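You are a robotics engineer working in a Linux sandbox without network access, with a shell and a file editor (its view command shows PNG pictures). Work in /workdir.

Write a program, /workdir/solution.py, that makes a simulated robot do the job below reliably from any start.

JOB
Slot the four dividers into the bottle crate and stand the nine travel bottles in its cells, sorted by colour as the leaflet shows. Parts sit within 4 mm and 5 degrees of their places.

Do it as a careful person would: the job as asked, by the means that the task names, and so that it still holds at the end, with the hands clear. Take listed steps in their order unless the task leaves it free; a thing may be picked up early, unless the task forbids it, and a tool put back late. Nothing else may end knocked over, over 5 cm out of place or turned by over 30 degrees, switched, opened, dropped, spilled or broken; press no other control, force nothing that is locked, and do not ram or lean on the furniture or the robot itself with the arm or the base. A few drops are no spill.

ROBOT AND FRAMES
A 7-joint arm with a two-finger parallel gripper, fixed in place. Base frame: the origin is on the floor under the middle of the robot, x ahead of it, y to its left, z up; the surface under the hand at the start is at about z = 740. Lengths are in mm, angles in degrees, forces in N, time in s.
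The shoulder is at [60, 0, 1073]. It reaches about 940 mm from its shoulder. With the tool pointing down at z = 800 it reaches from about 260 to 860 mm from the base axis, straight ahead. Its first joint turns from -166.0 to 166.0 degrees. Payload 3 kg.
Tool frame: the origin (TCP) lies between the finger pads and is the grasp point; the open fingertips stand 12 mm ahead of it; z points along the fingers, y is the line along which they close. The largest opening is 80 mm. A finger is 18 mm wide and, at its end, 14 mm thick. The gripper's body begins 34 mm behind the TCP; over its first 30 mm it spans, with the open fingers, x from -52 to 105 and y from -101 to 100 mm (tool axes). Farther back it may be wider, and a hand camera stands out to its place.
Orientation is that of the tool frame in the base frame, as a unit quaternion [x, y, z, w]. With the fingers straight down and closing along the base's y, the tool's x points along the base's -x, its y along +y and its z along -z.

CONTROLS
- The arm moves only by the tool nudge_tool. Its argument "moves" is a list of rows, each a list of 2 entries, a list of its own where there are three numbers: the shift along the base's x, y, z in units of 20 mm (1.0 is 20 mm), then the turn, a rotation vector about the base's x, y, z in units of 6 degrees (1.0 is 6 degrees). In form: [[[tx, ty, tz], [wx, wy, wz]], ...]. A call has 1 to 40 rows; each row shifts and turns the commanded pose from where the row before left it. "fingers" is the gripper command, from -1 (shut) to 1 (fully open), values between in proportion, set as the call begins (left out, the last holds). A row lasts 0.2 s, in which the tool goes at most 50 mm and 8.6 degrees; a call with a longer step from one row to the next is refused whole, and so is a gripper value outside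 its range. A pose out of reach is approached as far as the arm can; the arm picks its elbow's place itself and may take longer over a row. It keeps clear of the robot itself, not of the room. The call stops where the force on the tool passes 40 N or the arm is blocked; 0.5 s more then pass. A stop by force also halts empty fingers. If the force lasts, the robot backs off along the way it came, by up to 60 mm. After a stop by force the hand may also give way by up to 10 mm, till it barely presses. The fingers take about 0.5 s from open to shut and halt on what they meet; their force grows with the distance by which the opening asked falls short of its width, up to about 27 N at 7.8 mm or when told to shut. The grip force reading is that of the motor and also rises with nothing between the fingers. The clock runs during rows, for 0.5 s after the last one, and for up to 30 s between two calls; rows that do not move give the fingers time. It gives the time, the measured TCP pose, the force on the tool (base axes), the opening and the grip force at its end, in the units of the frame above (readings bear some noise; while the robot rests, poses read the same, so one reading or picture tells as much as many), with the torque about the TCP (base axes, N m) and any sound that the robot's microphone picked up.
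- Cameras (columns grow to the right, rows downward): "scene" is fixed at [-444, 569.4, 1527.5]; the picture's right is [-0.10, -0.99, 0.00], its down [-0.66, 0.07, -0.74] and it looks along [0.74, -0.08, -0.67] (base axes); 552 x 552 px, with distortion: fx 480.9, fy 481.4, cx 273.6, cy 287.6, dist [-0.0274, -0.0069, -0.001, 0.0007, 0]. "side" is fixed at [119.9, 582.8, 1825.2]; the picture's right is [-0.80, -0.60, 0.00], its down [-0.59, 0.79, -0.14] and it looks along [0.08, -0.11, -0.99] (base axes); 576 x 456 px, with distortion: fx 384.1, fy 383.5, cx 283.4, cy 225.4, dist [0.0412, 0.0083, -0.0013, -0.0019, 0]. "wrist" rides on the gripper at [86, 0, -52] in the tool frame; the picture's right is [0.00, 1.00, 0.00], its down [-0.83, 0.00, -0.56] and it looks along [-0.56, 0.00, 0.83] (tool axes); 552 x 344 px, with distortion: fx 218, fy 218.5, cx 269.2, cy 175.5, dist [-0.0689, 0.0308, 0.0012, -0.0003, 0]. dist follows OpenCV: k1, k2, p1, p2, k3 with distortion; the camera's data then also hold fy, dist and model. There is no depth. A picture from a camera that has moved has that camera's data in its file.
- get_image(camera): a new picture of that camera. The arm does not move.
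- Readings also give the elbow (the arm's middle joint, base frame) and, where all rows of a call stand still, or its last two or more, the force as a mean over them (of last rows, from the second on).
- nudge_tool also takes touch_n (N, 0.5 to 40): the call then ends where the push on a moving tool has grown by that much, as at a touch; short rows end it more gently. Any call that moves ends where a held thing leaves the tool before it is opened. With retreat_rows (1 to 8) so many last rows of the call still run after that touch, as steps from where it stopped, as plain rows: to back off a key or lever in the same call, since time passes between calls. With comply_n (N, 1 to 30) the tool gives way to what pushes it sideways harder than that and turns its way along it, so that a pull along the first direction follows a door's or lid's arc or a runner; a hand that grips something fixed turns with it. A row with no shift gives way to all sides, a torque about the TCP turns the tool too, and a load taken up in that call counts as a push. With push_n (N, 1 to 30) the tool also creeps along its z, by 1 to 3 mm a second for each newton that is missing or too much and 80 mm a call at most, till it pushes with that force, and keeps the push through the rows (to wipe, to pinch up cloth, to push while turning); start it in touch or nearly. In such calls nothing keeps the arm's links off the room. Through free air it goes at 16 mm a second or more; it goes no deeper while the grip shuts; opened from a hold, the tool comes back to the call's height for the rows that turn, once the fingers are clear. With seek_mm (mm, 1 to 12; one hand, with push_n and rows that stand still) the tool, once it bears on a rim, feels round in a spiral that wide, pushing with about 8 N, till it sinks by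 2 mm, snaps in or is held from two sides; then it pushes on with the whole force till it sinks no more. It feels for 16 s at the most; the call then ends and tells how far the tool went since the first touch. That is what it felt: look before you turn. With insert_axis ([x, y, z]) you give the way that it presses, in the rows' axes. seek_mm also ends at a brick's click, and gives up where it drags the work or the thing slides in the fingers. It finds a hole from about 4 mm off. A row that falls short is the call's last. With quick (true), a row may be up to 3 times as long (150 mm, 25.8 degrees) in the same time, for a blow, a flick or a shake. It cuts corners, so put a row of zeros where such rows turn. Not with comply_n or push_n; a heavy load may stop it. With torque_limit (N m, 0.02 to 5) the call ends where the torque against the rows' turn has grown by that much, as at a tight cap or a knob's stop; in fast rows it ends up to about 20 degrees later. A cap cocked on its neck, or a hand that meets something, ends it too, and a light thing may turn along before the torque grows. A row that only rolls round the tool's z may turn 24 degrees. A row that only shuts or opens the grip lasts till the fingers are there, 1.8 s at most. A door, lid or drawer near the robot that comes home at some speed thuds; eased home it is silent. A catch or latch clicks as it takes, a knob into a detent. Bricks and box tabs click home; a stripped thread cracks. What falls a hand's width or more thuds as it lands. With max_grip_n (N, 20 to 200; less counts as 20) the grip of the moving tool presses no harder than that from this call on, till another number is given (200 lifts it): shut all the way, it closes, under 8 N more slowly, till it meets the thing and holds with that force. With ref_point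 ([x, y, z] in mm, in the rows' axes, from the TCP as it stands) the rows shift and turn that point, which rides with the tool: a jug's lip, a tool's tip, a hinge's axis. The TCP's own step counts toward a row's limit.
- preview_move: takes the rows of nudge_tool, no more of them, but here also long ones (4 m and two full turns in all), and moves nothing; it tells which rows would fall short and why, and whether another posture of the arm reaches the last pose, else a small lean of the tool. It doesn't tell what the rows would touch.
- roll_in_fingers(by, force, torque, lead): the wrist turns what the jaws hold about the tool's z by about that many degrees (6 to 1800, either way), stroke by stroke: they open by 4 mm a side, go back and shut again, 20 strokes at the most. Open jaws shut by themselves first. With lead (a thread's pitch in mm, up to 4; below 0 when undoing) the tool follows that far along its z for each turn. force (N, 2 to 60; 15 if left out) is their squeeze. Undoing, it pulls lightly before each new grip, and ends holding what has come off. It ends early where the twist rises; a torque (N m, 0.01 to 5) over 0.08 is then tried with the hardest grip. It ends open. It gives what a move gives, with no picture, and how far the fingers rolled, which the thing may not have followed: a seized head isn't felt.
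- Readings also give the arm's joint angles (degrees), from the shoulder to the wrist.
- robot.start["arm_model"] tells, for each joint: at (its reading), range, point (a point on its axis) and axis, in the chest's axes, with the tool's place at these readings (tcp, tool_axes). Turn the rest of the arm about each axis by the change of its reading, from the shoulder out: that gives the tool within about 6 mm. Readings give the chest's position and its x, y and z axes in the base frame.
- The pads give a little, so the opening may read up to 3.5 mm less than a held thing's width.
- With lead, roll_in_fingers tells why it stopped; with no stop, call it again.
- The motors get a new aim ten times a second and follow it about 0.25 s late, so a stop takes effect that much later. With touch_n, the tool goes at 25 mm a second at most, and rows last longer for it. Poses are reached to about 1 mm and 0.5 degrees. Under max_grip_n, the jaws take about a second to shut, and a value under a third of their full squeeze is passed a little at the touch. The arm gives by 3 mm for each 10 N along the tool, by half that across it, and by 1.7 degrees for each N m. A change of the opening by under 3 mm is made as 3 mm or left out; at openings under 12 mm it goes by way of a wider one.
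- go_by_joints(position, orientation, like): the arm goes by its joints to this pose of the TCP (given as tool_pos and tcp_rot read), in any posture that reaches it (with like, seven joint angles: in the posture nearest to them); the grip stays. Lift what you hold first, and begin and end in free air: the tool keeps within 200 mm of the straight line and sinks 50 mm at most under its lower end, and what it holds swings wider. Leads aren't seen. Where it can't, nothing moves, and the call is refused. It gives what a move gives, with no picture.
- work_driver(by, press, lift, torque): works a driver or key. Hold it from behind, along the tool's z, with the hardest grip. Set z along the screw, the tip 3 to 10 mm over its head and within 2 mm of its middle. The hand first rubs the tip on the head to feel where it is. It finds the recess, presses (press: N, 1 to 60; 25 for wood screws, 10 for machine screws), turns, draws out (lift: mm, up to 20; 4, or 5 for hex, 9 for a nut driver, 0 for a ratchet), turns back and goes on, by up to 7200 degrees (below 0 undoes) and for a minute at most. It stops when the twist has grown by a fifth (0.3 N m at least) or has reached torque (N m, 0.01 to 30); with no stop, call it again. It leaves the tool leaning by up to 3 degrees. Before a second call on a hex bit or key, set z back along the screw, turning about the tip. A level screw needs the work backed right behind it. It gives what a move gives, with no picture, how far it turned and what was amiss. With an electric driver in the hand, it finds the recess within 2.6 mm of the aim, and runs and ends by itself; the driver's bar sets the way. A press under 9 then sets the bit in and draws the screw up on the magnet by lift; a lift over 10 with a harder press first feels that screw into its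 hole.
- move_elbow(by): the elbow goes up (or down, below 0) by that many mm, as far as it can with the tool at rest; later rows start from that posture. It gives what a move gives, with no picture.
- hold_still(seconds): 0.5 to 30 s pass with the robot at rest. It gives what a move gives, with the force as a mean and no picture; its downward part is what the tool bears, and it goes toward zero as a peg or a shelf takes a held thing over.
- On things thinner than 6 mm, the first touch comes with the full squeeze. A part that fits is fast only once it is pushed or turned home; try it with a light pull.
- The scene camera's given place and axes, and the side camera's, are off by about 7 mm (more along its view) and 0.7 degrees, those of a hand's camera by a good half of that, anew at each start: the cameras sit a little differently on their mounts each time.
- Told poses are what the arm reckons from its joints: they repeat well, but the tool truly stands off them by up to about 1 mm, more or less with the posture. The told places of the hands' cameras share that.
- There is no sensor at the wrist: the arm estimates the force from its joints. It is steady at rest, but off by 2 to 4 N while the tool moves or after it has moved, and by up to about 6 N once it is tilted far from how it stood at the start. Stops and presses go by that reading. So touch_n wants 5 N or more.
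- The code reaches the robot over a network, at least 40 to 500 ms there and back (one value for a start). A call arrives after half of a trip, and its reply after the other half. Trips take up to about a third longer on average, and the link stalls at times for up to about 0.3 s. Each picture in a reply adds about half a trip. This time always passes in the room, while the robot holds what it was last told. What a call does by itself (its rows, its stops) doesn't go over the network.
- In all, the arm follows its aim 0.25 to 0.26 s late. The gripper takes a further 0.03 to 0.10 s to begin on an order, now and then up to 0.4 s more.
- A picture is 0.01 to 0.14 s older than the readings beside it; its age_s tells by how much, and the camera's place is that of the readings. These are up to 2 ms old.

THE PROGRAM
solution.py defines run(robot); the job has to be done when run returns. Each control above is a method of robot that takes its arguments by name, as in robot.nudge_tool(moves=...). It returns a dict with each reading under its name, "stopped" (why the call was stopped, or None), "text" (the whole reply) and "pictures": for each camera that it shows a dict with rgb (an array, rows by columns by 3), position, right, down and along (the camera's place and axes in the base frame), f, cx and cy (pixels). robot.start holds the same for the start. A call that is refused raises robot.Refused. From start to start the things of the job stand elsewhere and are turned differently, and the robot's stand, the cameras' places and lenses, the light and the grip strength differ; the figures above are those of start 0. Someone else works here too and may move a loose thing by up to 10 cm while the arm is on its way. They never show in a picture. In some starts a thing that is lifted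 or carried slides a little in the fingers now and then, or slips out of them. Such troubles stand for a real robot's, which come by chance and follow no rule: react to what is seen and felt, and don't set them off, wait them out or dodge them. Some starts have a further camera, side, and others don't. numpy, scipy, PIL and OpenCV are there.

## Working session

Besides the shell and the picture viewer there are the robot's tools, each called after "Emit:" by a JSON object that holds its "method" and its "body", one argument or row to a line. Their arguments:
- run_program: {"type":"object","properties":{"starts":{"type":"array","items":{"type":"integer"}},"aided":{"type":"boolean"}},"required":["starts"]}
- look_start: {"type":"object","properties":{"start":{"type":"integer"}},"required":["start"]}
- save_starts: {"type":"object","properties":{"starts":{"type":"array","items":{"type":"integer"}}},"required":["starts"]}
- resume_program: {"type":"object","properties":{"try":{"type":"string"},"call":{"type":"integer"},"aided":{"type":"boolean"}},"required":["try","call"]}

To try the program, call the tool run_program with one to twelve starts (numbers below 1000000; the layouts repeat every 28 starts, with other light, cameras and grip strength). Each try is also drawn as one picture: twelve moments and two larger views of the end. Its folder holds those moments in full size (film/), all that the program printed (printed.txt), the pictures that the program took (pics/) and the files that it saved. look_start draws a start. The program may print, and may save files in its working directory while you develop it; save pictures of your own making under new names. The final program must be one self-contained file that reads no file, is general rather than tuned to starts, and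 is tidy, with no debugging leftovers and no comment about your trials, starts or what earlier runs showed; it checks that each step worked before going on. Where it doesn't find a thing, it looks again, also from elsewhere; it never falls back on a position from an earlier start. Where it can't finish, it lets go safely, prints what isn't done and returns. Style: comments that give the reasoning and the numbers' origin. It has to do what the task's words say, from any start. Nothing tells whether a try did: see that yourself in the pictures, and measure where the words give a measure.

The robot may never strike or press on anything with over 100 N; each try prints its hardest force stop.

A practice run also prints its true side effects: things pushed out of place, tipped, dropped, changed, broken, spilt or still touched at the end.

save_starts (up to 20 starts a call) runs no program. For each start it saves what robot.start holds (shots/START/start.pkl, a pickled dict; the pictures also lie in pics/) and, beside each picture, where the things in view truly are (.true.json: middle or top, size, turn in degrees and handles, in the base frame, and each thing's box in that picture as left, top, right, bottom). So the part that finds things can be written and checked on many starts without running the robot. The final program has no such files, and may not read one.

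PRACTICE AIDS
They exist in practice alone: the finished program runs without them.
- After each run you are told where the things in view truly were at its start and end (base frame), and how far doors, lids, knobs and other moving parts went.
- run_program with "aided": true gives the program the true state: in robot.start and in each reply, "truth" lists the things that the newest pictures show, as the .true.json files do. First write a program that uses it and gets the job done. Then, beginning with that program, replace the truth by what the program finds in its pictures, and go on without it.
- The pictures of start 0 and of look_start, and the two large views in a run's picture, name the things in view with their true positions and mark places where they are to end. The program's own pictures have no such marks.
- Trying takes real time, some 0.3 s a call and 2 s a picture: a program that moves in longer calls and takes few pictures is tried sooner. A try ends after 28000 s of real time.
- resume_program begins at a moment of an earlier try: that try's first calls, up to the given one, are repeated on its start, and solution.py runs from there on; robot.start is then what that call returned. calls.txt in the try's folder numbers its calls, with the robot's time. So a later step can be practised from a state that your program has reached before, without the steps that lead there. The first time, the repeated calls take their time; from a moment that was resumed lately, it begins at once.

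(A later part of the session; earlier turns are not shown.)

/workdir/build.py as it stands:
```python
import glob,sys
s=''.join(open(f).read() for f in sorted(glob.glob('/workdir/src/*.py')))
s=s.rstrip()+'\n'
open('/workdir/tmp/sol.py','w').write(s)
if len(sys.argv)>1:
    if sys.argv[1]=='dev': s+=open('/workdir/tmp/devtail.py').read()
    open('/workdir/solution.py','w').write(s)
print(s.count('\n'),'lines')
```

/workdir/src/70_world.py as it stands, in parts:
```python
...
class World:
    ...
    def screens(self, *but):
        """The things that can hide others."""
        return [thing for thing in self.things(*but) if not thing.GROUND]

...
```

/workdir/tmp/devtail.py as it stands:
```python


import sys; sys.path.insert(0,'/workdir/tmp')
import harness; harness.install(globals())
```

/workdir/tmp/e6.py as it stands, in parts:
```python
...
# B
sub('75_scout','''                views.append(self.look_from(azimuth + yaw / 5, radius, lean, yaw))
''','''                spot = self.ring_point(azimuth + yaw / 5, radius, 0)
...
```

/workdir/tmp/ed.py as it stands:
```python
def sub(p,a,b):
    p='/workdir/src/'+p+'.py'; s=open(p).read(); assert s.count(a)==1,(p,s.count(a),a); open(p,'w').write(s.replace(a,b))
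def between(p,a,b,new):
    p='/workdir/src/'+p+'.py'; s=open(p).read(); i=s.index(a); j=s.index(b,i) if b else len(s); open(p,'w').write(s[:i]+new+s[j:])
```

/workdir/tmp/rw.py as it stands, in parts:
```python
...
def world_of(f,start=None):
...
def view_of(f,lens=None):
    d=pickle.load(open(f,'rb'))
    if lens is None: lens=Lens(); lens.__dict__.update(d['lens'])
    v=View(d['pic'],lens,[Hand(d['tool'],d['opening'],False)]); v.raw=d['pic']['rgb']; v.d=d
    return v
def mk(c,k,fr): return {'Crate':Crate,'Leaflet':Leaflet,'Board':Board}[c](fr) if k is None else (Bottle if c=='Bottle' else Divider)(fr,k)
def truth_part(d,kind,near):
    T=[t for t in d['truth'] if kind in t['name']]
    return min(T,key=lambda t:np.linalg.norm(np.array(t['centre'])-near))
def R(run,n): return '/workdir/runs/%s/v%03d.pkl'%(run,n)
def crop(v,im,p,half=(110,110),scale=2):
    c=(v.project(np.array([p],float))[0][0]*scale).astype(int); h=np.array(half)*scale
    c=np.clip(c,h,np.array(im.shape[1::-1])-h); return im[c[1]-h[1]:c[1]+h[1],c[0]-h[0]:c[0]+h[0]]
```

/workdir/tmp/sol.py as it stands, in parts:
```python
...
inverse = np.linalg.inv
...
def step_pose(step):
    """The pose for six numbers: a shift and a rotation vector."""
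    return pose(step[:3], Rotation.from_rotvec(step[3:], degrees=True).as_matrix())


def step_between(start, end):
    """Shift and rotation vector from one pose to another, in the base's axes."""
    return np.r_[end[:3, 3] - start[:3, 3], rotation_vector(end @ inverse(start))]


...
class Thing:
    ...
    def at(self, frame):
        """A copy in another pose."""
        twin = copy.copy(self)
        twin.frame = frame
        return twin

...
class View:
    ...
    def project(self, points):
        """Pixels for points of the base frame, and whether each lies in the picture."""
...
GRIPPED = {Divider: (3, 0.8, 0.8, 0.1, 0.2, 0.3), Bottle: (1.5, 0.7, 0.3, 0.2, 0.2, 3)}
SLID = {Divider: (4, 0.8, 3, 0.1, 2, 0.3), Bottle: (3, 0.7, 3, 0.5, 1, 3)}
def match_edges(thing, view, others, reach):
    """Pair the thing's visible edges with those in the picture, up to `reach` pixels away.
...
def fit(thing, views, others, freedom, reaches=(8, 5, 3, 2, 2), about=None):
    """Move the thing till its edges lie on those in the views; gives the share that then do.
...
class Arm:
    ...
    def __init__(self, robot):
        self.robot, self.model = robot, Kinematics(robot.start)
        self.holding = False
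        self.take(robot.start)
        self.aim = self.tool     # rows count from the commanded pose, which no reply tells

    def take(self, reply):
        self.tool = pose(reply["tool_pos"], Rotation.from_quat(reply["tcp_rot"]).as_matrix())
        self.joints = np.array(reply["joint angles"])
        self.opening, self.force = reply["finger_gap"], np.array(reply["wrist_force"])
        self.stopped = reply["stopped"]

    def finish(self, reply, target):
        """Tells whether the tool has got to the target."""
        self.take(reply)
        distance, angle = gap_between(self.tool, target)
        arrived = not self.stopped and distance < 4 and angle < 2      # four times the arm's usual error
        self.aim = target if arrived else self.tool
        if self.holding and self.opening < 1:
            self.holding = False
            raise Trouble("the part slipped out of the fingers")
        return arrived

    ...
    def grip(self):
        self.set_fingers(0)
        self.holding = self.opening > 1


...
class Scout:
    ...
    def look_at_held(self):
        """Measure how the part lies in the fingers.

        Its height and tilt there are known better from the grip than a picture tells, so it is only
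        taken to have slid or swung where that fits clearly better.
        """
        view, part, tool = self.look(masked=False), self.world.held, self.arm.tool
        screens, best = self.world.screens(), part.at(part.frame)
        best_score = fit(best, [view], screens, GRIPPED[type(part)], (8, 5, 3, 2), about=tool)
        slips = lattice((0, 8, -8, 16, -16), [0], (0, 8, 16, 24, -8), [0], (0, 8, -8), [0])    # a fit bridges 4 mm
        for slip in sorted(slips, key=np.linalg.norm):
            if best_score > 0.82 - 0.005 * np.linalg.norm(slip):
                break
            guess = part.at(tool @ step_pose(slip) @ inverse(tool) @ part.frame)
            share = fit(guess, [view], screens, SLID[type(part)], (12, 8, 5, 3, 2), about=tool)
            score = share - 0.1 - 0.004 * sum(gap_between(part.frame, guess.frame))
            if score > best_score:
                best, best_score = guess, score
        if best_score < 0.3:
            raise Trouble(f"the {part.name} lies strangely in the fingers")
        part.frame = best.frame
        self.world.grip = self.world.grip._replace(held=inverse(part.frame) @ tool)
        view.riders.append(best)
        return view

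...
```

```bash
cd /workdir/tmp && python3 ../build.py && cat > a37.py <<'EOF'
from rw import *
ims=[]
for run,n in (('032_start485',86),('032_start485',116),('032_start483',0)):
    if not n: continue
    w,d=world_of(R(run,n)); v=view_of(R(run,n),w.lens); b=mk(*d['held']); S=w.screens()
    c=b.at(b.frame); s=fit(c,[v],S,GRIPPED[Bottle],(8,5,3,2),about=d['tool'])
    print(s,step_between(b.frame,c.frame), truth_part(d,'pink',b.position)['centre'],c.position)
    for z in (0,8,16,24):
      for x in (0,8,-8):
        g=b.at(d['tool']@step_pose(np.r_[x,0,z,0,0,0])@inverse(d['tool'])@b.frame); s2=fit(g,[v],S,SLID[Bottle],(12,8,5,3,2),about=d['tool'])
        print('  ',x,z,round(s2,2),step_between(b.frame,g.frame))
    im=cv2.resize(v.raw[:,:,::-1],None,fx=4,fy=4,interpolation=cv2.INTER_CUBIC)
    pts,rates,off,cl,_=match_edges(c,v,S,2)
    for p,o,k in zip(v.project(pts)[0],off,cl): cv2.circle(im,tuple(int(round(x*8)) for x in (p+.5)*4-.5),12,(0,255,0) if abs(o)<1 and k>.1 else (0,0,255),-1,cv2.LINE_AA,3)
    ims.append(crop(v,im,c.position+[0,0,20],(80,80),4))
cv2.imwrite('a.png',np.hstack(ims))
EOF
python3 a37.py
```

```text
2430 lines
0.7058823529411765 [-0.32  0.35 -0.08 -0.03 -0.01 -0.3 ] [208.0, 535.0, 892.0] [207.17 535.96 890.75]
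   0 0 0.78 [-0.44  0.22 -0.68 -0.47  0.79  0.47]
   8 0 0.72 [-0.49  0.2  -0.45 -0.4   0.49 -0.27]
   -8 0 0.8 [-0.42  0.26 -1.11 -0.8   1.22  0.68]
   0 8 0.51 [ 0.62  1.2  -9.67 -0.1   0.63  0.16]
   8 8 0.47 [-4.17 -3.12 -9.01 -0.01  0.23  0.06]
   -8 8 0.82 [-0.44  0.24 -1.33 -1.01  1.44  0.64]
   0 16 0.52 [ -1.14  -0.5  -12.05  -0.26   0.63   0.22]
   8 16 0.51 [ -4.18  -3.05 -20.17   0.58  -0.45  -0.05]
   -8 16 0.49 [  3.02   3.35 -15.93  -0.44   0.77   0.08]
   0 24 0.6 [ -2.01  -1.39 -24.07  -0.15   0.67   0.9 ]
   8 24 0.49 [ -3.76  -2.72 -21.47   0.13   0.05  -0.02]
   -8 24 0.4 [  2.47   2.9  -23.45  -0.41   0.83   0.15]
0.6796875 [ 0.27  0.08  0.1  -0.05  0.04 -0.72] [208.0, 535.0, 891.0] [207.05 535.74 890.34]
   0 0 0.81 [-0.12 -0.18 -0.44 -0.61  0.91 -0.13]
   8 0 0.74 [-0.43 -0.28  0.22 -0.15  0.42 -0.22]
   -8 0 0.82 [-0.03 -0.12 -0.85 -0.97  1.19 -0.36]
   0 8 0.46 [ -0.25  -0.18 -10.26  -0.25   0.78  -0.2 ]
   8 8 0.43 [-4.11 -3.71 -8.29 -0.1  -0.03 -0.82]
   -8 8 0.83 [-0.06 -0.14 -1.09 -1.21  1.43 -0.45]
   0 16 0.48 [ -0.2   -0.42 -12.07  -0.41   0.34  -0.58]
   8 16 0.37 [ -4.53  -4.33 -18.88   0.34  -0.53  -0.47]
   -8 16 0.52 [  3.18   2.75 -15.57  -0.54   0.96  -0.9 ]
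   0 24 0.54 [ -2.13  -2.16 -23.24  -0.4    0.55  -0.58]
   8 24 0.54 [ -3.38  -3.12 -21.03  -0.02  -0.1   -0.94]
   -8 24 0.37 [  3.54   3.12 -23.99  -0.4    0.81  -1.19]
```

View /workdir/tmp/a.png

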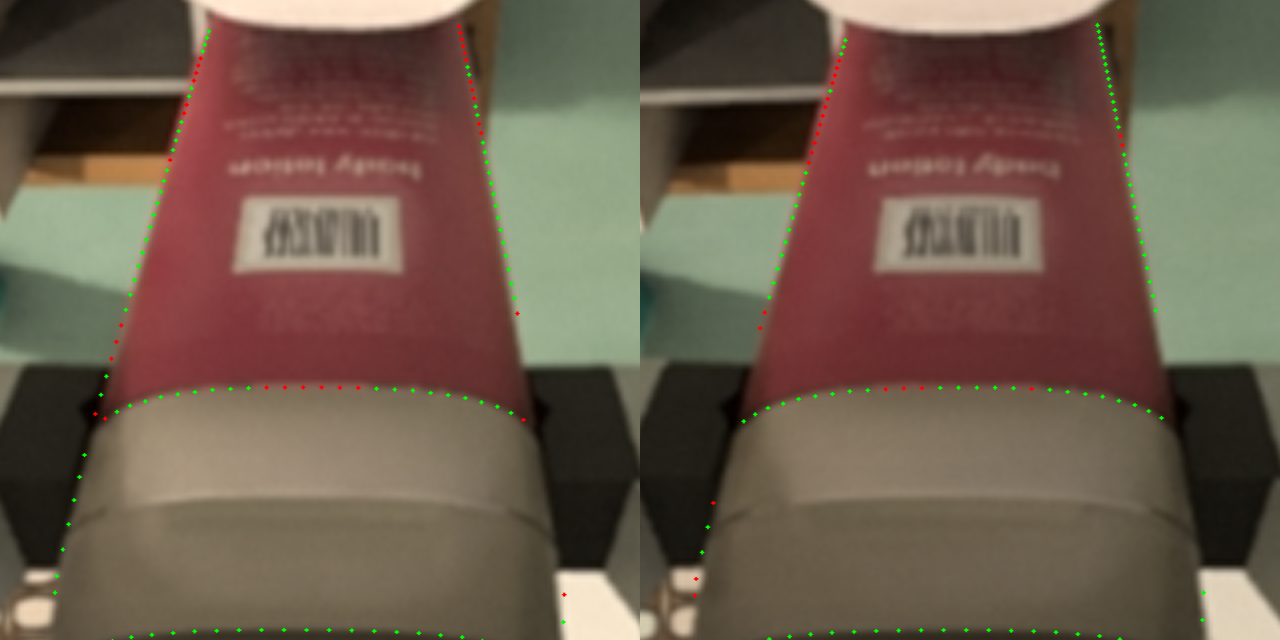

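```bash
cd /workdir/tmp && python3 - <<'EOF'
from ed import *
sub('50_arm','''        self.holding = False
        self.take(robot.start)''','''        self.holding = False
        self.bumped = False      # whether the held part has met anything since it was gripped
        self.take(robot.start)''')
sub('50_arm','''        self.aim = target if arrived else self.tool
        if self.holding and''','''        self.aim = target if arrived else self.tool
        self.bumped = self.bumped or not arrived
        if self.holding and''')
sub('50_arm','''        self.holding = self.opening > 1
''','''        self.holding, self.bumped = self.opening > 1, False
''')
sub('75_scout','''        for slip in sorted(slips, key=np.linalg.norm):''','''        if isinstance(part, Bottle) and not self.arm.bumped:     # it hangs plumb, and its weight only draws it down
            slips = slips[(slips[:, 2] >= 0) & (slips[:, 4] == 0)]
        for slip in sorted(slips, key=np.linalg.norm):''')
EOF
grep -n "def bottle_grips" -A45 ../src/60_plan.py
```

```text
55:def bottle_grips():
56-    """Grips across either side, from over the cap to square on, in which the housing clears the bottle.
57-
58-    No finger fits between two bottles in the crate, but one does in the gap that four of them leave at
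59-    their corners. So there are grips across the corners too, which friction keeps from turning.
60-    """
61-    bottle, grips = Bottle(np.eye(4), None), []
62-    leans = (0, 15, -15, 30, -30, 45, -45, 60, -60, 75, -75, 90, -90, 110, -110, 130, -130)
63-    square = lattice((0, 90, 180, 270), leans, (12, DEPTH, 32, 45, 66, 95, 110), (0, 5, 9))
64-    # The cells' diagonal runs at 33.5 degrees to their long side.
65-    diagonal = lattice(np.add.outer((90, 270), both(33.5)).ravel(), (0, 8, -8, 16, -16), (12, DEPTH), [0])
66-    for roll, lean, depth, back in np.vstack([square, diagonal]):
67-        frame = shift(z=Bottle.HALF - depth) @ turn(Z, roll) @ turn(Y, 180 + lean) @ shift(z=-back)
68-        width = np.ptp(bottle.parts[0].corners @ frame[:3, 1])
69-        # The pads should lie well on the bottle, best on its flat sides, and its weight should not twist it in them.
70-        lever = abs(np.sin(np.radians(lean)) * (Bottle.HALF - depth))
71-        cost = (depth < DEPTH) + (back / 6) ** 2 + lever / 50 + (roll % 180 > 0) / 4 + 1.5 * (roll % 90 > 0)
72-        if Hand(frame, width + 8).distance(bottle.skin).min() > 3:
73-            grips.append(Grip(cost, frame, frame, width))
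74-    return grips
75-
76-
77-def grips_for(part):
78-    """All grips on a part. A fallen bottle may also be taken askew: it turns square in the closing fingers."""
79-    if isinstance(part, Divider):
80-        return divider_grips(part.kind) + ([] if part.stands else edge_grips(part.kind))
81-    if part.stands:
82-        return bottle_grips()
83-    square = [grip for grip in bottle_grips() if np.abs(grip.frame[:2, 1]).max() > 0.99]
84-    return [grip._replace(cost=grip.cost + abs(twist) / 12, frame=turn(Z, twist) @ grip.frame)
85-            for twist in (0, 6, -6, 12, -12, 24, -24) for grip in square]
86-
87-
88-def presses_for(part):
89-    """Grips of no width: the shut fingers press on top of a part, to drag it; best near its middle."""
90-    skin, spine, presses = part.skin, apply(part.frame, part.SPINE), []
91-    for spot in spine:
92-        top = skin[np.linalg.norm((skin - spot)[:, :2], axis=1) < 16, 2].max()
93-        for yaw, lean in lattice(heading(spine[1] - spine[0]) + np.arange(0, 360, 30), (0, 20, -20)):
94-            frame = inverse(part.frame) @ pointing_down((*spot[:2], top), yaw, lean) @ shift(z=-15)
95-            presses.append(Grip(np.linalg.norm(spot - spine[0]) / 30, frame, frame, 0.0))
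96-    return presses
97-
98-
99-def tool_lean(frame):
100-    return 180 - tilt_of(frame)
```

```bash
cd /workdir && python3 - <<'EOF'
import sys; sys.path.insert(0,'tmp')
from ed import *
sub('75_scout',"     # it hangs plumb, and its weight only draws it down","     # its weight alone only draws it down")
EOF
python3 build.py final && awk 'length>120' solution.py; python3 -c "import solution" && python3 -m pyflakes solution.py 2>&1 | head; cp solution.py tmp/final_033.py; cp -r src tmp/src_033
```

```text
2434 lines
python3.13: No module named pyflakes
```

Emit:
{"method": "run_program", "body": {
  "starts": [504,505,506,507,508,509,510,511,512,513]
}}

```text
start 504: the program ran to its end; ended at 909 s after 465 calls; force stops 0; side effects: none; picture: runs/033_start504/film.png
truly, at the start (base frame, mm): long divider middle [94.0, 830.0, 783.0], turned -34.0 degrees; short divider middle [23.0, 725.0, 783.0], turned -34.0 degrees; long divider middle [92.0, 756.0, 783.0], turned -34.0 degrees; short divider middle [21.0, 652.0, 783.0], turned -34.0 degrees; pink travel bottle middle [455.0, 341.0, 814.0], turned 92.0 degrees; pink travel bottle middle [337.0, 333.0, 814.0], turned -9.0 degrees; pink travel bottle middle [577.0, 342.0, 814.0], turned 92.0 degrees; teal travel bottle middle [434.0, 449.0, 814.0], turned -46.0 degrees; teal travel bottle middle [503.0, 263.0, 814.0], turned -51.0 degrees; teal travel bottle middle [394.0, 294.0, 814.0], turned 75.0 degrees; orange travel bottle middle [469.0, 209.0, 814.0], turned 155.0 degrees; orange travel bottle middle [595.0, 465.0, 765.0], turned 50.0 degrees; orange travel bottle middle [406.0, 388.0, 814.0], turned 22.0 degrees; bottle crate middle [251.0, 491.0, 767.0], turned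 -45.0 degrees; parts board middle [438.0, 322.0, 744.0], turned -42.0 degrees; leaflet middle [412.0, 803.0, 873.0], turned -42.0 degrees
truly, at the end (base frame, mm): long divider middle [237.0, 477.0, 784.0], turned -45.0 degrees; short divider middle [273.0, 469.0, 784.0], turned -135.0 degrees; long divider middle [265.0, 505.0, 784.0], turned -45.0 degrees; short divider middle [229.0, 513.0, 784.0], turned -135.0 degrees; pink travel bottle middle [179.0, 506.0, 815.0], turned 134.0 degrees; pink travel bottle middle [236.0, 563.0, 815.0], turned -45.0 degrees; pink travel bottle middle [208.0, 535.0, 815.0], turned -44.0 degrees; teal travel bottle middle [222.0, 462.0, 815.0], turned -44.0 degrees; teal travel bottle middle [251.0, 492.0, 815.0], turned 134.0 degrees; teal travel bottle middle [279.0, 520.0, 815.0], turned 134.0 degrees; orange travel bottle middle [266.0, 420.0, 815.0], turned -44.0 degrees; orange travel bottle middle [294.0, 448.0, 815.0], turned 134.0 degrees; orange travel bottle middle [323.0, 476.0, 815.0], turned -45.0 degrees; bottle crate middle [251.0, 491.0, 767.0], turned -45.0 degrees; leaflet middle [412.0, 803.0, 873.0], turned -42.0 degrees; parts board middle [438.0, 322.0, 744.0], turned -42.0 degrees

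start 505: the program ran to its end; ended at 1169 s after 651 calls; force stops 0; side effects: none; picture: runs/033_start505/film.png
truly, at the start (base frame, mm): long divider middle [232.0, 697.0, 783.0], turned -36.0 degrees; short divider middle [158.0, 594.0, 783.0], turned -36.0 degrees; long divider middle [228.0, 623.0, 783.0], turned -36.0 degrees; short divider middle [154.0, 520.0, 783.0], turned -36.0 degrees; pink travel bottle middle [592.0, 231.0, 814.0], turned 25.0 degrees; pink travel bottle middle [438.0, 221.0, 814.0], turned 47.0 degrees; pink travel bottle middle [829.0, 242.0, 755.0], turned -51.0 degrees; teal travel bottle middle [559.0, 368.0, 814.0], turned -85.0 degrees; teal travel bottle middle [659.0, 146.0, 814.0], turned 54.0 degrees; teal travel bottle middle [490.0, 108.0, 814.0], turned -13.0 degrees; orange travel bottle middle [549.0, 52.0, 814.0], turned -149.0 degrees; orange travel bottle middle [776.0, 307.0, 755.0], turned 136.0 degrees; orange travel bottle middle [497.0, 304.0, 814.0], turned 79.0 degrees; bottle crate middle [357.0, 385.0, 767.0], turned -45.0 degrees; parts board middle [561.0, 201.0, 744.0], turned -43.0 degrees
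truly, at the end (base frame, mm): long divider middle [343.0, 371.0, 784.0], turned 135.0 degrees; short divider middle [335.0, 407.0, 784.0], turned -135.0 degrees; long divider middle [371.0, 400.0, 784.0], turned 135.0 degrees; short divider middle [378.0, 364.0, 784.0], turned -135.0 degrees; pink travel bottle middle [286.0, 400.0, 815.0], turned -45.0 degrees; pink travel bottle middle [343.0, 457.0, 815.0], turned -44.0 degrees; pink travel bottle middle [315.0, 429.0, 815.0], turned 136.0 degrees; teal travel bottle middle [328.0, 357.0, 815.0], turned 134.0 degrees; teal travel bottle middle [385.0, 414.0, 815.0], turned -45.0 degrees; teal travel bottle middle [357.0, 386.0, 815.0], turned 135.0 degrees; orange travel bottle middle [429.0, 371.0, 815.0], turned 134.0 degrees; orange travel bottle middle [401.0, 342.0, 815.0], turned -45.0 degrees; orange travel bottle middle [371.0, 314.0, 815.0], turned -44.0 degrees; bottle crate middle [357.0, 385.0, 767.0], turned -45.0 degrees; parts board middle [189.0, 604.0, 751.0], turned -36.0 degrees; parts board middle [561.0, 201.0, 744.0], turned -43.0 degrees
Looking again: the part slipped out of the fingers.
Looking again: the part slipped out of the fingers.
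Looking again: the part slipped out of the fingers.

start 506: the program ran to its end; ended at 799 s after 468 calls; force stops 0; side effects: none; picture: runs/033_start506/film.png
truly, at the start (base frame, mm): long divider middle [670.0, -85.0, 783.0], turned -166.0 degrees; short divider middle [639.0, 38.0, 783.0], turned -166.0 degrees; long divider middle [616.0, -34.0, 783.0], turned -166.0 degrees; short divider middle [585.0, 88.0, 783.0], turned -166.0 degrees; pink travel bottle middle [158.0, -467.0, 814.0], turned -40.0 degrees; pink travel bottle middle [143.0, -305.0, 814.0], turned -26.0 degrees; pink travel bottle middle [215.0, -605.0, 806.0], turned 84.0 degrees; teal travel bottle middle [364.0, -414.0, 765.0], turned 35.0 degrees; teal travel bottle middle [100.0, -556.0, 814.0], turned -162.0 degrees; teal travel bottle middle [79.0, -357.0, 814.0], turned 126.0 degrees; orange travel bottle middle [50.0, -450.0, 814.0], turned -172.0 degrees; orange travel bottle middle [195.0, -530.0, 814.0], turned -154.0 degrees; orange travel bottle middle [197.0, -375.0, 814.0], turned -119.0 degrees; bottle crate middle [350.0, -251.0, 767.0], turned -135.0 degrees; parts board middle [143.0, -455.0, 744.0], turned -145.0 degrees; leaflet middle [660.0, -445.0, 873.0], turned -130.0 degrees
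truly, at the end (base frame, mm): long divider middle [336.0, -237.0, 784.0], turned 45.0 degrees; short divider middle [329.0, -273.0, 784.0], turned 135.0 degrees; long divider middle [364.0, -265.0, 784.0], turned 45.0 degrees; short divider middle [372.0, -230.0, 784.0], turned 135.0 degrees; pink travel bottle middle [395.0, -209.0, 815.0], turned 46.0 degrees; pink travel bottle middle [422.0, -236.0, 815.0], turned 47.0 degrees; pink travel bottle middle [365.0, -180.0, 815.0], turned -138.0 degrees; teal travel bottle middle [351.0, -251.0, 815.0], turned 44.0 degrees; teal travel bottle middle [322.0, -223.0, 815.0], turned 45.0 degrees; teal travel bottle middle [377.0, -280.0, 815.0], turned -135.0 degrees; orange travel bottle middle [308.0, -295.0, 815.0], turned 44.0 degrees; orange travel bottle middle [335.0, -322.0, 815.0], turned 43.0 degrees; orange travel bottle middle [278.0, -265.0, 815.0], turned 44.0 degrees; bottle crate middle [350.0, -251.0, 767.0], turned -135.0 degrees; leaflet middle [660.0, -445.0, 873.0], turned -130.0 degrees; parts board middle [143.0, -455.0, 744.0], turned -145.0 degrees

start 507: the program ran to its end; ended at 871 s after 475 calls; force stops 0; side effects: none; picture: runs/033_start507/film.png
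truly, at the start (base frame, mm): long divider middle [193.0, 841.0, 783.0], turned -69.0 degrees; short divider middle [75.0, 796.0, 783.0], turned -69.0 degrees; long divider middle [150.0, 781.0, 783.0], turned -69.0 degrees; short divider middle [32.0, 736.0, 783.0], turned -69.0 degrees; pink travel bottle middle [506.0, 383.0, 814.0], turned -148.0 degrees; pink travel bottle middle [279.0, 411.0, 755.0], turned 69.0 degrees; pink travel bottle middle [616.0, 489.0, 806.0], turned -40.0 degrees; teal travel bottle middle [506.0, 468.0, 814.0], turned 89.0 degrees; teal travel bottle middle [609.0, 325.0, 814.0], turned -90.0 degrees; teal travel bottle middle [468.0, 314.0, 814.0], turned 114.0 degrees; orange travel bottle middle [510.0, 246.0, 814.0], turned 61.0 degrees; orange travel bottle middle [588.0, 412.0, 814.0], turned -56.0 degrees; orange travel bottle middle [376.0, 450.0, 797.0], turned -135.0 degrees; bottle crate middle [322.0, 562.0, 767.0], turned -45.0 degrees; parts board middle [521.0, 349.0, 744.0], turned -47.0 degrees
truly, at the end (base frame, mm): long divider middle [307.0, 548.0, 784.0], turned -45.0 degrees; short divider middle [344.0, 541.0, 784.0], turned -135.0 degrees; long divider middle [336.0, 577.0, 784.0], turned -45.0 degrees; short divider middle [300.0, 584.0, 784.0], turned -135.0 degrees; pink travel bottle middle [279.0, 607.0, 815.0], turned 135.0 degrees; pink travel bottle middle [307.0, 634.0, 815.0], turned -44.0 degrees; pink travel bottle middle [250.0, 577.0, 815.0], turned 135.0 degrees; teal travel bottle middle [321.0, 564.0, 815.0], turned -46.0 degrees; teal travel bottle middle [350.0, 591.0, 815.0], turned 134.0 degrees; teal travel bottle middle [293.0, 534.0, 815.0], turned 137.0 degrees; orange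 travel bottle middle [336.0, 491.0, 815.0], turned -47.0 degrees; orange travel bottle middle [364.0, 519.0, 815.0], turned 135.0 degrees; orange travel bottle middle [393.0, 547.0, 815.0], turned -45.0 degrees; bottle crate middle [322.0, 562.0, 767.0], turned -45.0 degrees; parts board middle [107.0, 786.0, 751.0], turned -69.0 degrees; parts board middle [521.0, 349.0, 744.0], turned -47.0 degrees
Looking again: the part slipped out of the fingers.

start 508: the program ran to its end; ended at 1303 s after 622 calls; force stops 0; side effects: none; picture: runs/033_start508/film.png
truly, at the start (base frame, mm): long divider middle [127.0, 677.0, 783.0], turned -46.0 degrees; short divider middle [36.0, 589.0, 783.0], turned -46.0 degrees; long divider middle [110.0, 606.0, 783.0], turned -46.0 degrees; short divider middle [19.0, 518.0, 783.0], turned -46.0 degrees; pink travel bottle middle [458.0, 166.0, 814.0], turned 41.0 degrees; pink travel bottle middle [371.0, 184.0, 814.0], turned -44.0 degrees; pink travel bottle middle [634.0, 187.0, 814.0], turned -164.0 degrees; teal travel bottle middle [522.0, 336.0, 814.0], turned -78.0 degrees; teal travel bottle middle [555.0, 125.0, 814.0], turned 65.0 degrees; teal travel bottle middle [447.0, 79.0, 814.0], turned 15.0 degrees; orange travel bottle middle [514.0, 59.0, 814.0], turned -139.0 degrees; orange travel bottle middle [661.0, 317.0, 765.0], turned 38.0 degrees; orange travel bottle middle [442.0, 243.0, 814.0], turned -59.0 degrees; bottle crate middle [286.0, 385.0, 767.0], turned -45.0 degrees; parts board middle [498.0, 175.0, 744.0], turned -50.0 degrees; leaflet middle [470.0, 629.0, 873.0], turned -41.0 degrees
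truly, at the end (base frame, mm): long divider middle [272.0, 372.0, 784.0], turned 135.0 degrees; short divider middle [309.0, 364.0, 784.0], turned -135.0 degrees; long divider middle [301.0, 400.0, 784.0], turned 135.0 degrees; short divider middle [265.0, 407.0, 784.0], turned -135.0 degrees; pink travel bottle middle [244.0, 430.0, 815.0], turned -45.0 degrees; pink travel bottle middle [271.0, 458.0, 815.0], turned -43.0 degrees; pink travel bottle middle [214.0, 401.0, 815.0], turned -45.0 degrees; teal travel bottle middle [285.0, 386.0, 815.0], turned -44.0 degrees; teal travel bottle middle [315.0, 415.0, 815.0], turned -44.0 degrees; teal travel bottle middle [258.0, 358.0, 815.0], turned 133.0 degrees; orange travel bottle middle [358.0, 370.0, 815.0], turned 134.0 degrees; orange travel bottle middle [330.0, 342.0, 815.0], turned 134.0 degrees; orange travel bottle middle [301.0, 313.0, 815.0], turned 133.0 degrees; bottle crate middle [286.0, 385.0, 767.0], turned -45.0 degrees; leaflet middle [470.0, 629.0, 873.0], turned -41.0 degrees; parts board middle [69.0, 594.0, 751.0], turned -46.0 degrees
Looking again: the part slipped out of the fingers.
Looking again: the part slipped out of the fingers.

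start 509: the program ran to its end; ended at 797 s after 455 calls; force stops 0; side effects: none; picture: runs/033_start509/film.png
truly, at the start (base frame, mm): long divider middle [142.0, 797.0, 783.0], turned -28.0 degrees; short divider middle [83.0, 685.0, 783.0], turned -28.0 degrees; long divider middle [149.0, 724.0, 783.0], turned -28.0 degrees; short divider middle [90.0, 612.0, 783.0], turned -28.0 degrees; pink travel bottle middle [527.0, 286.0, 814.0], turned -39.0 degrees; pink travel bottle middle [373.0, 267.0, 814.0], turned -106.0 degrees; pink travel bottle middle [659.0, 327.0, 814.0], turned -166.0 degrees; teal travel bottle middle [511.0, 448.0, 814.0], turned 92.0 degrees; teal travel bottle middle [590.0, 264.0, 814.0], turned -129.0 degrees; teal travel bottle middle [460.0, 276.0, 814.0], turned 134.0 degrees; orange travel bottle middle [524.0, 159.0, 814.0], turned -47.0 degrees; orange travel bottle middle [679.0, 432.0, 755.0], turned -52.0 degrees; orange travel bottle middle [441.0, 376.0, 814.0], turned -94.0 degrees; parts board middle [527.0, 286.0, 744.0], turned -45.0 degrees; bottle crate middle [322.0, 491.0, 767.0], turned -45.0 degrees
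truly, at the end (base frame, mm): long divider middle [336.0, 506.0, 784.0], turned 135.0 degrees; short divider middle [300.0, 513.0, 784.0], turned -135.0 degrees; long divider middle [307.0, 477.0, 784.0], turned -45.0 degrees; short divider middle [343.0, 469.0, 784.0], turned -135.0 degrees; pink travel bottle middle [279.0, 535.0, 815.0], turned 134.0 degrees; pink travel bottle middle [250.0, 507.0, 815.0], turned -43.0 degrees; pink travel bottle middle [307.0, 563.0, 815.0], turned -44.0 degrees; teal travel bottle middle [293.0, 464.0, 815.0], turned -45.0 degrees; teal travel bottle middle [350.0, 519.0, 815.0], turned 135.0 degrees; teal travel bottle middle [323.0, 491.0, 815.0], turned -46.0 degrees; orange travel bottle middle [393.0, 476.0, 815.0], turned 134.0 degrees; orange travel bottle middle [365.0, 448.0, 815.0], turned 134.0 degrees; orange travel bottle middle [336.0, 420.0, 815.0], turned 134.0 degrees; bottle crate middle [322.0, 491.0, 767.0], turned -45.0 degrees; parts board middle [113.0, 699.0, 751.0], turned -28.0 degrees; parts board middle [527.0, 286.0, 744.0], turned -45.0 degrees

start 510: the program ran to its end; ended at 968 s after 514 calls; force stops 0; side effects: none; picture: runs/033_start510/film.png
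truly, at the start (base frame, mm): long divider middle [807.0, 59.0, 783.0], turned -118.0 degrees; short divider middle [695.0, 118.0, 783.0], turned -118.0 degrees; long divider middle [733.0, 53.0, 783.0], turned -118.0 degrees; short divider middle [621.0, 112.0, 783.0], turned -118.0 degrees; pink travel bottle middle [273.0, -322.0, 814.0], turned 146.0 degrees; pink travel bottle middle [282.0, -230.0, 814.0], turned 79.0 degrees; pink travel bottle middle [290.0, -477.0, 814.0], turned -111.0 degrees; teal travel bottle middle [468.0, -388.0, 790.0], turned -132.0 degrees; teal travel bottle middle [254.0, -423.0, 814.0], turned -141.0 degrees; teal travel bottle middle [197.0, -275.0, 814.0], turned -135.0 degrees; orange travel bottle middle [165.0, -341.0, 814.0], turned -36.0 degrees; orange travel bottle middle [393.0, -456.0, 796.0], turned -140.0 degrees; orange travel bottle middle [324.0, -273.0, 814.0], turned -142.0 degrees; bottle crate middle [456.0, -145.0, 767.0], turned -135.0 degrees; leaflet middle [619.0, -420.0, 873.0], turned -144.0 degrees; parts board middle [265.0, -338.0, 744.0], turned -133.0 degrees
truly, at the end (base frame, mm): long divider middle [470.0, -159.0, 784.0], turned -135.0 degrees; short divider middle [478.0, -123.0, 784.0], turned 135.0 degrees; long divider middle [442.0, -131.0, 784.0], turned -135.0 degrees; short divider middle [435.0, -167.0, 784.0], turned 135.0 degrees; pink travel bottle middle [472.0, -74.0, 815.0], turned -135.0 degrees; pink travel bottle middle [527.0, -128.0, 815.0], turned -134.0 degrees; pink travel bottle middle [500.0, -102.0, 815.0], turned 45.0 degrees; teal travel bottle middle [456.0, -144.0, 815.0], turned 45.0 degrees; teal travel bottle middle [484.0, -174.0, 815.0], turned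 -137.0 degrees; teal travel bottle middle [428.0, -115.0, 815.0], turned -135.0 degrees; orange travel bottle middle [442.0, -217.0, 815.0], turned 45.0 degrees; orange travel bottle middle [413.0, -188.0, 815.0], turned 44.0 degrees; orange travel bottle middle [384.0, -159.0, 815.0], turned -137.0 degrees; bottle crate middle [456.0, -145.0, 767.0], turned -135.0 degrees; leaflet middle [619.0, -421.0, 873.0], turned -144.0 degrees; parts board middle [265.0, -337.0, 744.0], turned -133.0 degrees

start 511: the program ran to its end; ended at 1296 s after 665 calls; force stops 1, the hardest at 40 N; side effects: none; picture: runs/033_start511/film.png
truly, at the start (base frame, mm): long divider middle [590.0, 450.0, 783.0], turned -97.0 degrees; short divider middle [464.0, 466.0, 783.0], turned -97.0 degrees; long divider middle [523.0, 418.0, 783.0], turned -97.0 degrees; short divider middle [398.0, 434.0, 783.0], turned -97.0 degrees; pink travel bottle middle [488.0, -224.0, 814.0], turned -68.0 degrees; pink travel bottle middle [403.0, -129.0, 814.0], turned 34.0 degrees; pink travel bottle middle [653.0, -525.0, 755.0], turned 77.0 degrees; teal travel bottle middle [578.0, 16.0, 755.0], turned -5.0 degrees; teal travel bottle middle [474.0, -324.0, 814.0], turned -61.0 degrees; teal travel bottle middle [383.0, -254.0, 814.0], turned 164.0 degrees; orange travel bottle middle [375.0, -326.0, 814.0], turned -59.0 degrees; orange travel bottle middle [567.0, -220.0, 814.0], turned -99.0 degrees; orange travel bottle middle [508.0, -98.0, 814.0], turned 110.0 degrees; bottle crate middle [475.0, 70.0, 767.0], turned -90.0 degrees; parts board middle [493.0, 442.0, 751.0], turned -97.0 degrees
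truly, at the end (base frame, mm): long divider middle [495.0, 70.0, 784.0], turned 90.0 degrees; short divider middle [475.0, 40.0, 784.0], turned 180.0 degrees; long divider middle [455.0, 70.0, 784.0], turned 90.0 degrees; short divider middle [475.0, 101.0, 784.0], turned 180.0 degrees; pink travel bottle middle [436.0, 132.0, 815.0], turned -89.0 degrees; pink travel bottle middle [515.0, 131.0, 815.0], turned -90.0 degrees; pink travel bottle middle [475.0, 132.0, 815.0], turned -90.0 degrees; teal travel bottle middle [436.0, 69.0, 815.0], turned 90.0 degrees; teal travel bottle middle [516.0, 71.0, 815.0], turned 89.0 degrees; teal travel bottle middle [475.0, 71.0, 815.0], turned -91.0 degrees; orange travel bottle middle [435.0, 11.0, 815.0], turned 90.0 degrees; orange travel bottle middle [515.0, 9.0, 815.0], turned 91.0 degrees; orange travel bottle middle [476.0, 10.0, 815.0], turned -88.0 degrees; bottle crate middle [475.0, 70.0, 767.0], turned -90.0 degrees; leaflet middle [844.0, 36.0, 873.0], turned -88.0 degrees; parts board middle [475.0, -220.0, 744.0], turned -90.0 degrees

start 512: the program ran to its end; ended at 644 s after 412 calls; force stops 0; side effects: none; picture: runs/033_start512/film.png
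truly, at the start (base frame, mm): long divider middle [553.0, 597.0, 783.0], turned -79.0 degrees; short divider middle [429.0, 574.0, 783.0], turned -79.0 degrees; long divider middle [500.0, 546.0, 783.0], turned -79.0 degrees; short divider middle [375.0, 523.0, 783.0], turned -79.0 degrees; pink travel bottle middle [404.0, -88.0, 814.0], turned 144.0 degrees; pink travel bottle middle [314.0, 9.0, 814.0], turned -26.0 degrees; pink travel bottle middle [658.0, -153.0, 755.0], turned 88.0 degrees; teal travel bottle middle [492.0, 10.0, 814.0], turned -120.0 degrees; teal travel bottle middle [467.0, -171.0, 814.0], turned 128.0 degrees; teal travel bottle middle [343.0, -68.0, 814.0], turned -94.0 degrees; orange travel bottle middle [340.0, -156.0, 814.0], turned -94.0 degrees; orange travel bottle middle [654.0, -76.0, 755.0], turned -85.0 degrees; orange travel bottle middle [425.0, 34.0, 814.0], turned 171.0 degrees; bottle crate middle [425.0, 220.0, 767.0], turned -90.0 degrees; parts board middle [435.0, -71.0, 744.0], turned -92.0 degrees; leaflet middle [778.0, 243.0, 873.0], turned -98.0 degrees
truly, at the end (base frame, mm): long divider middle [445.0, 220.0, 784.0], turned -90.0 degrees; short divider middle [429.0, 574.0, 783.0], turned -79.0 degrees; long divider middle [422.0, 213.0, 798.0], turned -86.0 degrees; short divider middle [375.0, 523.0, 783.0], turned -79.0 degrees; pink travel bottle middle [404.0, -88.0, 814.0], turned 144.0 degrees; pink travel bottle middle [579.0, 181.0, 806.0], turned 65.0 degrees; pink travel bottle middle [658.0, -153.0, 755.0], turned 88.0 degrees; teal travel bottle middle [600.0, 20.0, 806.0], turned -132.0 degrees; teal travel bottle middle [467.0, -171.0, 814.0], turned 128.0 degrees; teal travel bottle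 middle [343.0, -68.0, 814.0], turned -94.0 degrees; orange travel bottle middle [340.0, -156.0, 814.0], turned -94.0 degrees; orange travel bottle middle [654.0, -76.0, 755.0], turned -85.0 degrees; orange travel bottle middle [579.0, 99.0, 806.0], turned 11.0 degrees; parts board middle [464.0, 560.0, 751.0], turned -79.0 degrees; bottle crate middle [425.0, 220.0, 767.0], turned -90.0 degrees; leaflet middle [778.0, 243.0, 873.0], turned -98.0 degrees
Looking again: the crate or its label was not found.
Looking again: the part slipped out of the fingers.
Looking again: no way was found to fetch a long part.
Looking again: no way was found to fetch a long part.
Looking again: no way was found to fetch a long part.
Looking again: no way was found to fetch a long part.
Not in place: long divider, short divider, short divider, pink bottle, pink bottle, pink bottle, teal bottle, teal bottle, teal bottle, orange bottle, orange bottle, orange bottle.

start 513: the program ran to its end; ended at 851 s after 447 calls; force stops 0; side effects: none; picture: runs/033_start513/film.png
truly, at the start (base frame, mm): long divider middle [91.0, 827.0, 783.0], turned -36.0 degrees; short divider middle [17.0, 724.0, 783.0], turned -36.0 degrees; long divider middle [87.0, 754.0, 783.0], turned -36.0 degrees; short divider middle [14.0, 651.0, 783.0], turned -36.0 degrees; pink travel bottle middle [538.0, 287.0, 814.0], turned 129.0 degrees; pink travel bottle middle [344.0, 262.0, 814.0], turned -56.0 degrees; pink travel bottle middle [638.0, 330.0, 806.0], turned -78.0 degrees; teal travel bottle middle [416.0, 541.0, 755.0], turned -160.0 degrees; teal travel bottle middle [507.0, 208.0, 814.0], turned -57.0 degrees; teal travel bottle middle [413.0, 215.0, 814.0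], turned -163.0 degrees; orange travel bottle middle [439.0, 147.0, 814.0], turned -50.0 degrees; orange travel bottle middle [548.0, 478.0, 806.0], turned -166.0 degrees; orange travel bottle middle [377.0, 353.0, 814.0], turned 160.0 degrees; parts board middle [448.0, 274.0, 744.0], turned -48.0 degrees; bottle crate middle [251.0, 491.0, 767.0], turned -45.0 degrees
truly, at the end (base frame, mm): long divider middle [237.0, 477.0, 784.0], turned -45.0 degrees; short divider middle [272.0, 470.0, 784.0], turned -135.0 degrees; long divider middle [265.0, 505.0, 784.0], turned -45.0 degrees; short divider middle [230.0, 513.0, 784.0], turned -135.0 degrees; pink travel bottle middle [179.0, 507.0, 815.0], turned 133.0 degrees; pink travel bottle middle [236.0, 563.0, 815.0], turned -46.0 degrees; pink travel bottle middle [208.0, 535.0, 815.0], turned 135.0 degrees; teal travel bottle middle [223.0, 464.0, 815.0], turned 133.0 degrees; teal travel bottle middle [279.0, 520.0, 815.0], turned -46.0 degrees; teal travel bottle middle [251.0, 493.0, 815.0], turned 134.0 degrees; orange travel bottle middle [322.0, 477.0, 815.0], turned 134.0 degrees; orange travel bottle middle [295.0, 449.0, 815.0], turned 135.0 degrees; orange travel bottle middle [266.0, 421.0, 815.0], turned 135.0 degrees; bottle crate middle [251.0, 491.0, 767.0], turned -45.0 degrees; leaflet middle [459.0, 773.0, 873.0], turned -35.0 degrees; parts board middle [49.0, 734.0, 751.0], turned -36.0 degrees
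```

View /workdir/runs/033_start512/film.png

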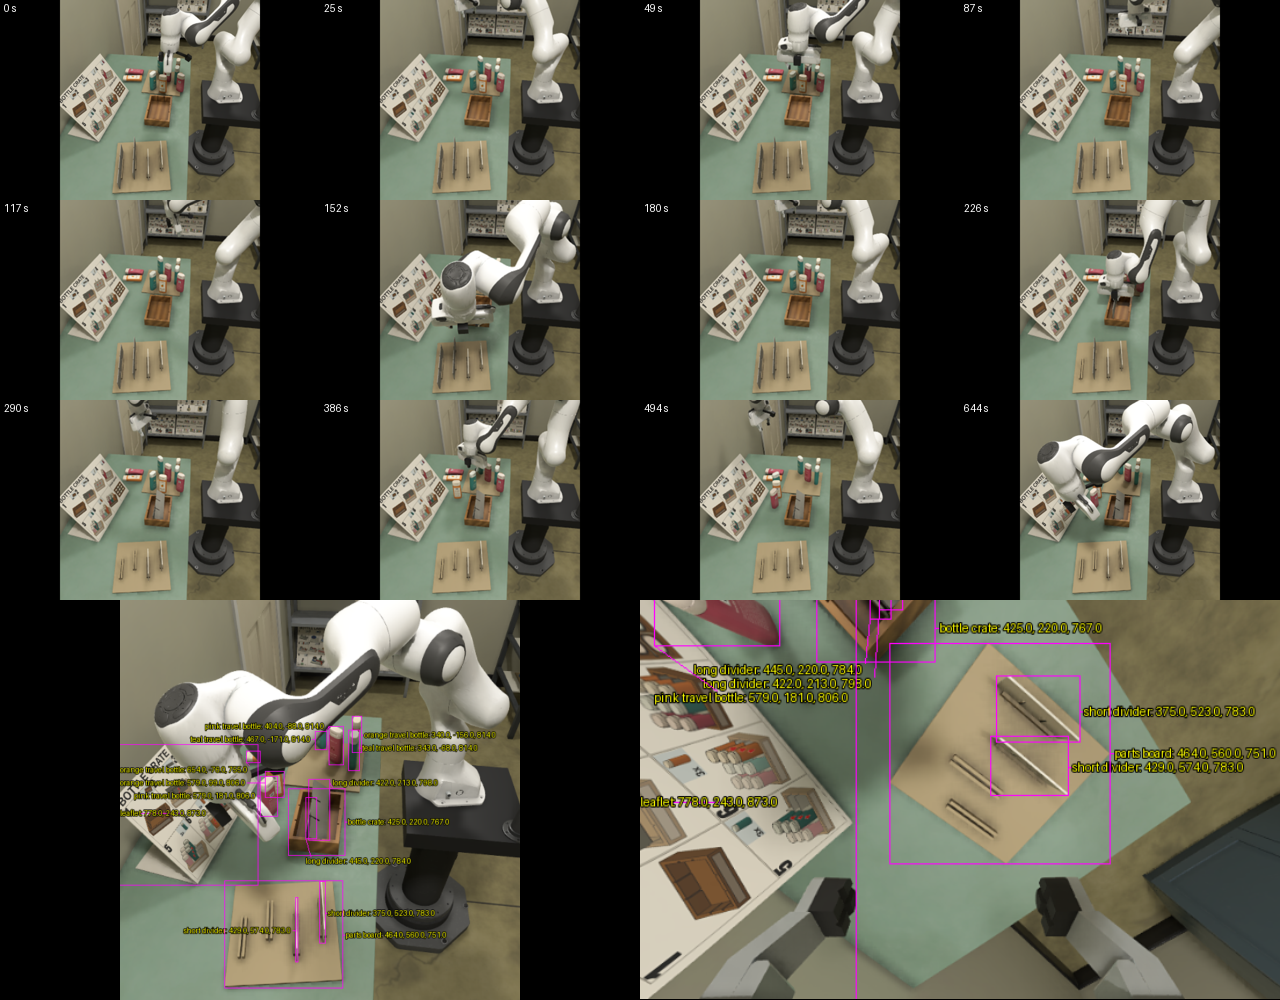

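```bash
cd /workdir; ls runs/033_start512 runs/033_start512/pics | head -20; ls runs/033_start512/pics | wc -l; head -5 runs/033_start512/calls.txt | cut -c1-250; grep -n -i "stop" runs/033_start511/calls.txt | cut -c1-250 | head -20; cat runs/033_start511/printed.txt
```

```text
runs/033_start512:
calls.txt
film
film.png
pics
printed.txt
solution.py

runs/033_start512/pics:
000_scene.json
000_scene.png
000_side.json
000_side.png
000_wrist.json
000_wrist.png
004_wrist.json
004_wrist.png
006_wrist.json
006_wrist.png
009_wrist.json
344
1 0.8 s nudge_tool
2 2.0 s nudge_tool
3 3.3 s go_by_joints
4 3.4 s get_image
5 4.9 s go_by_joints
```

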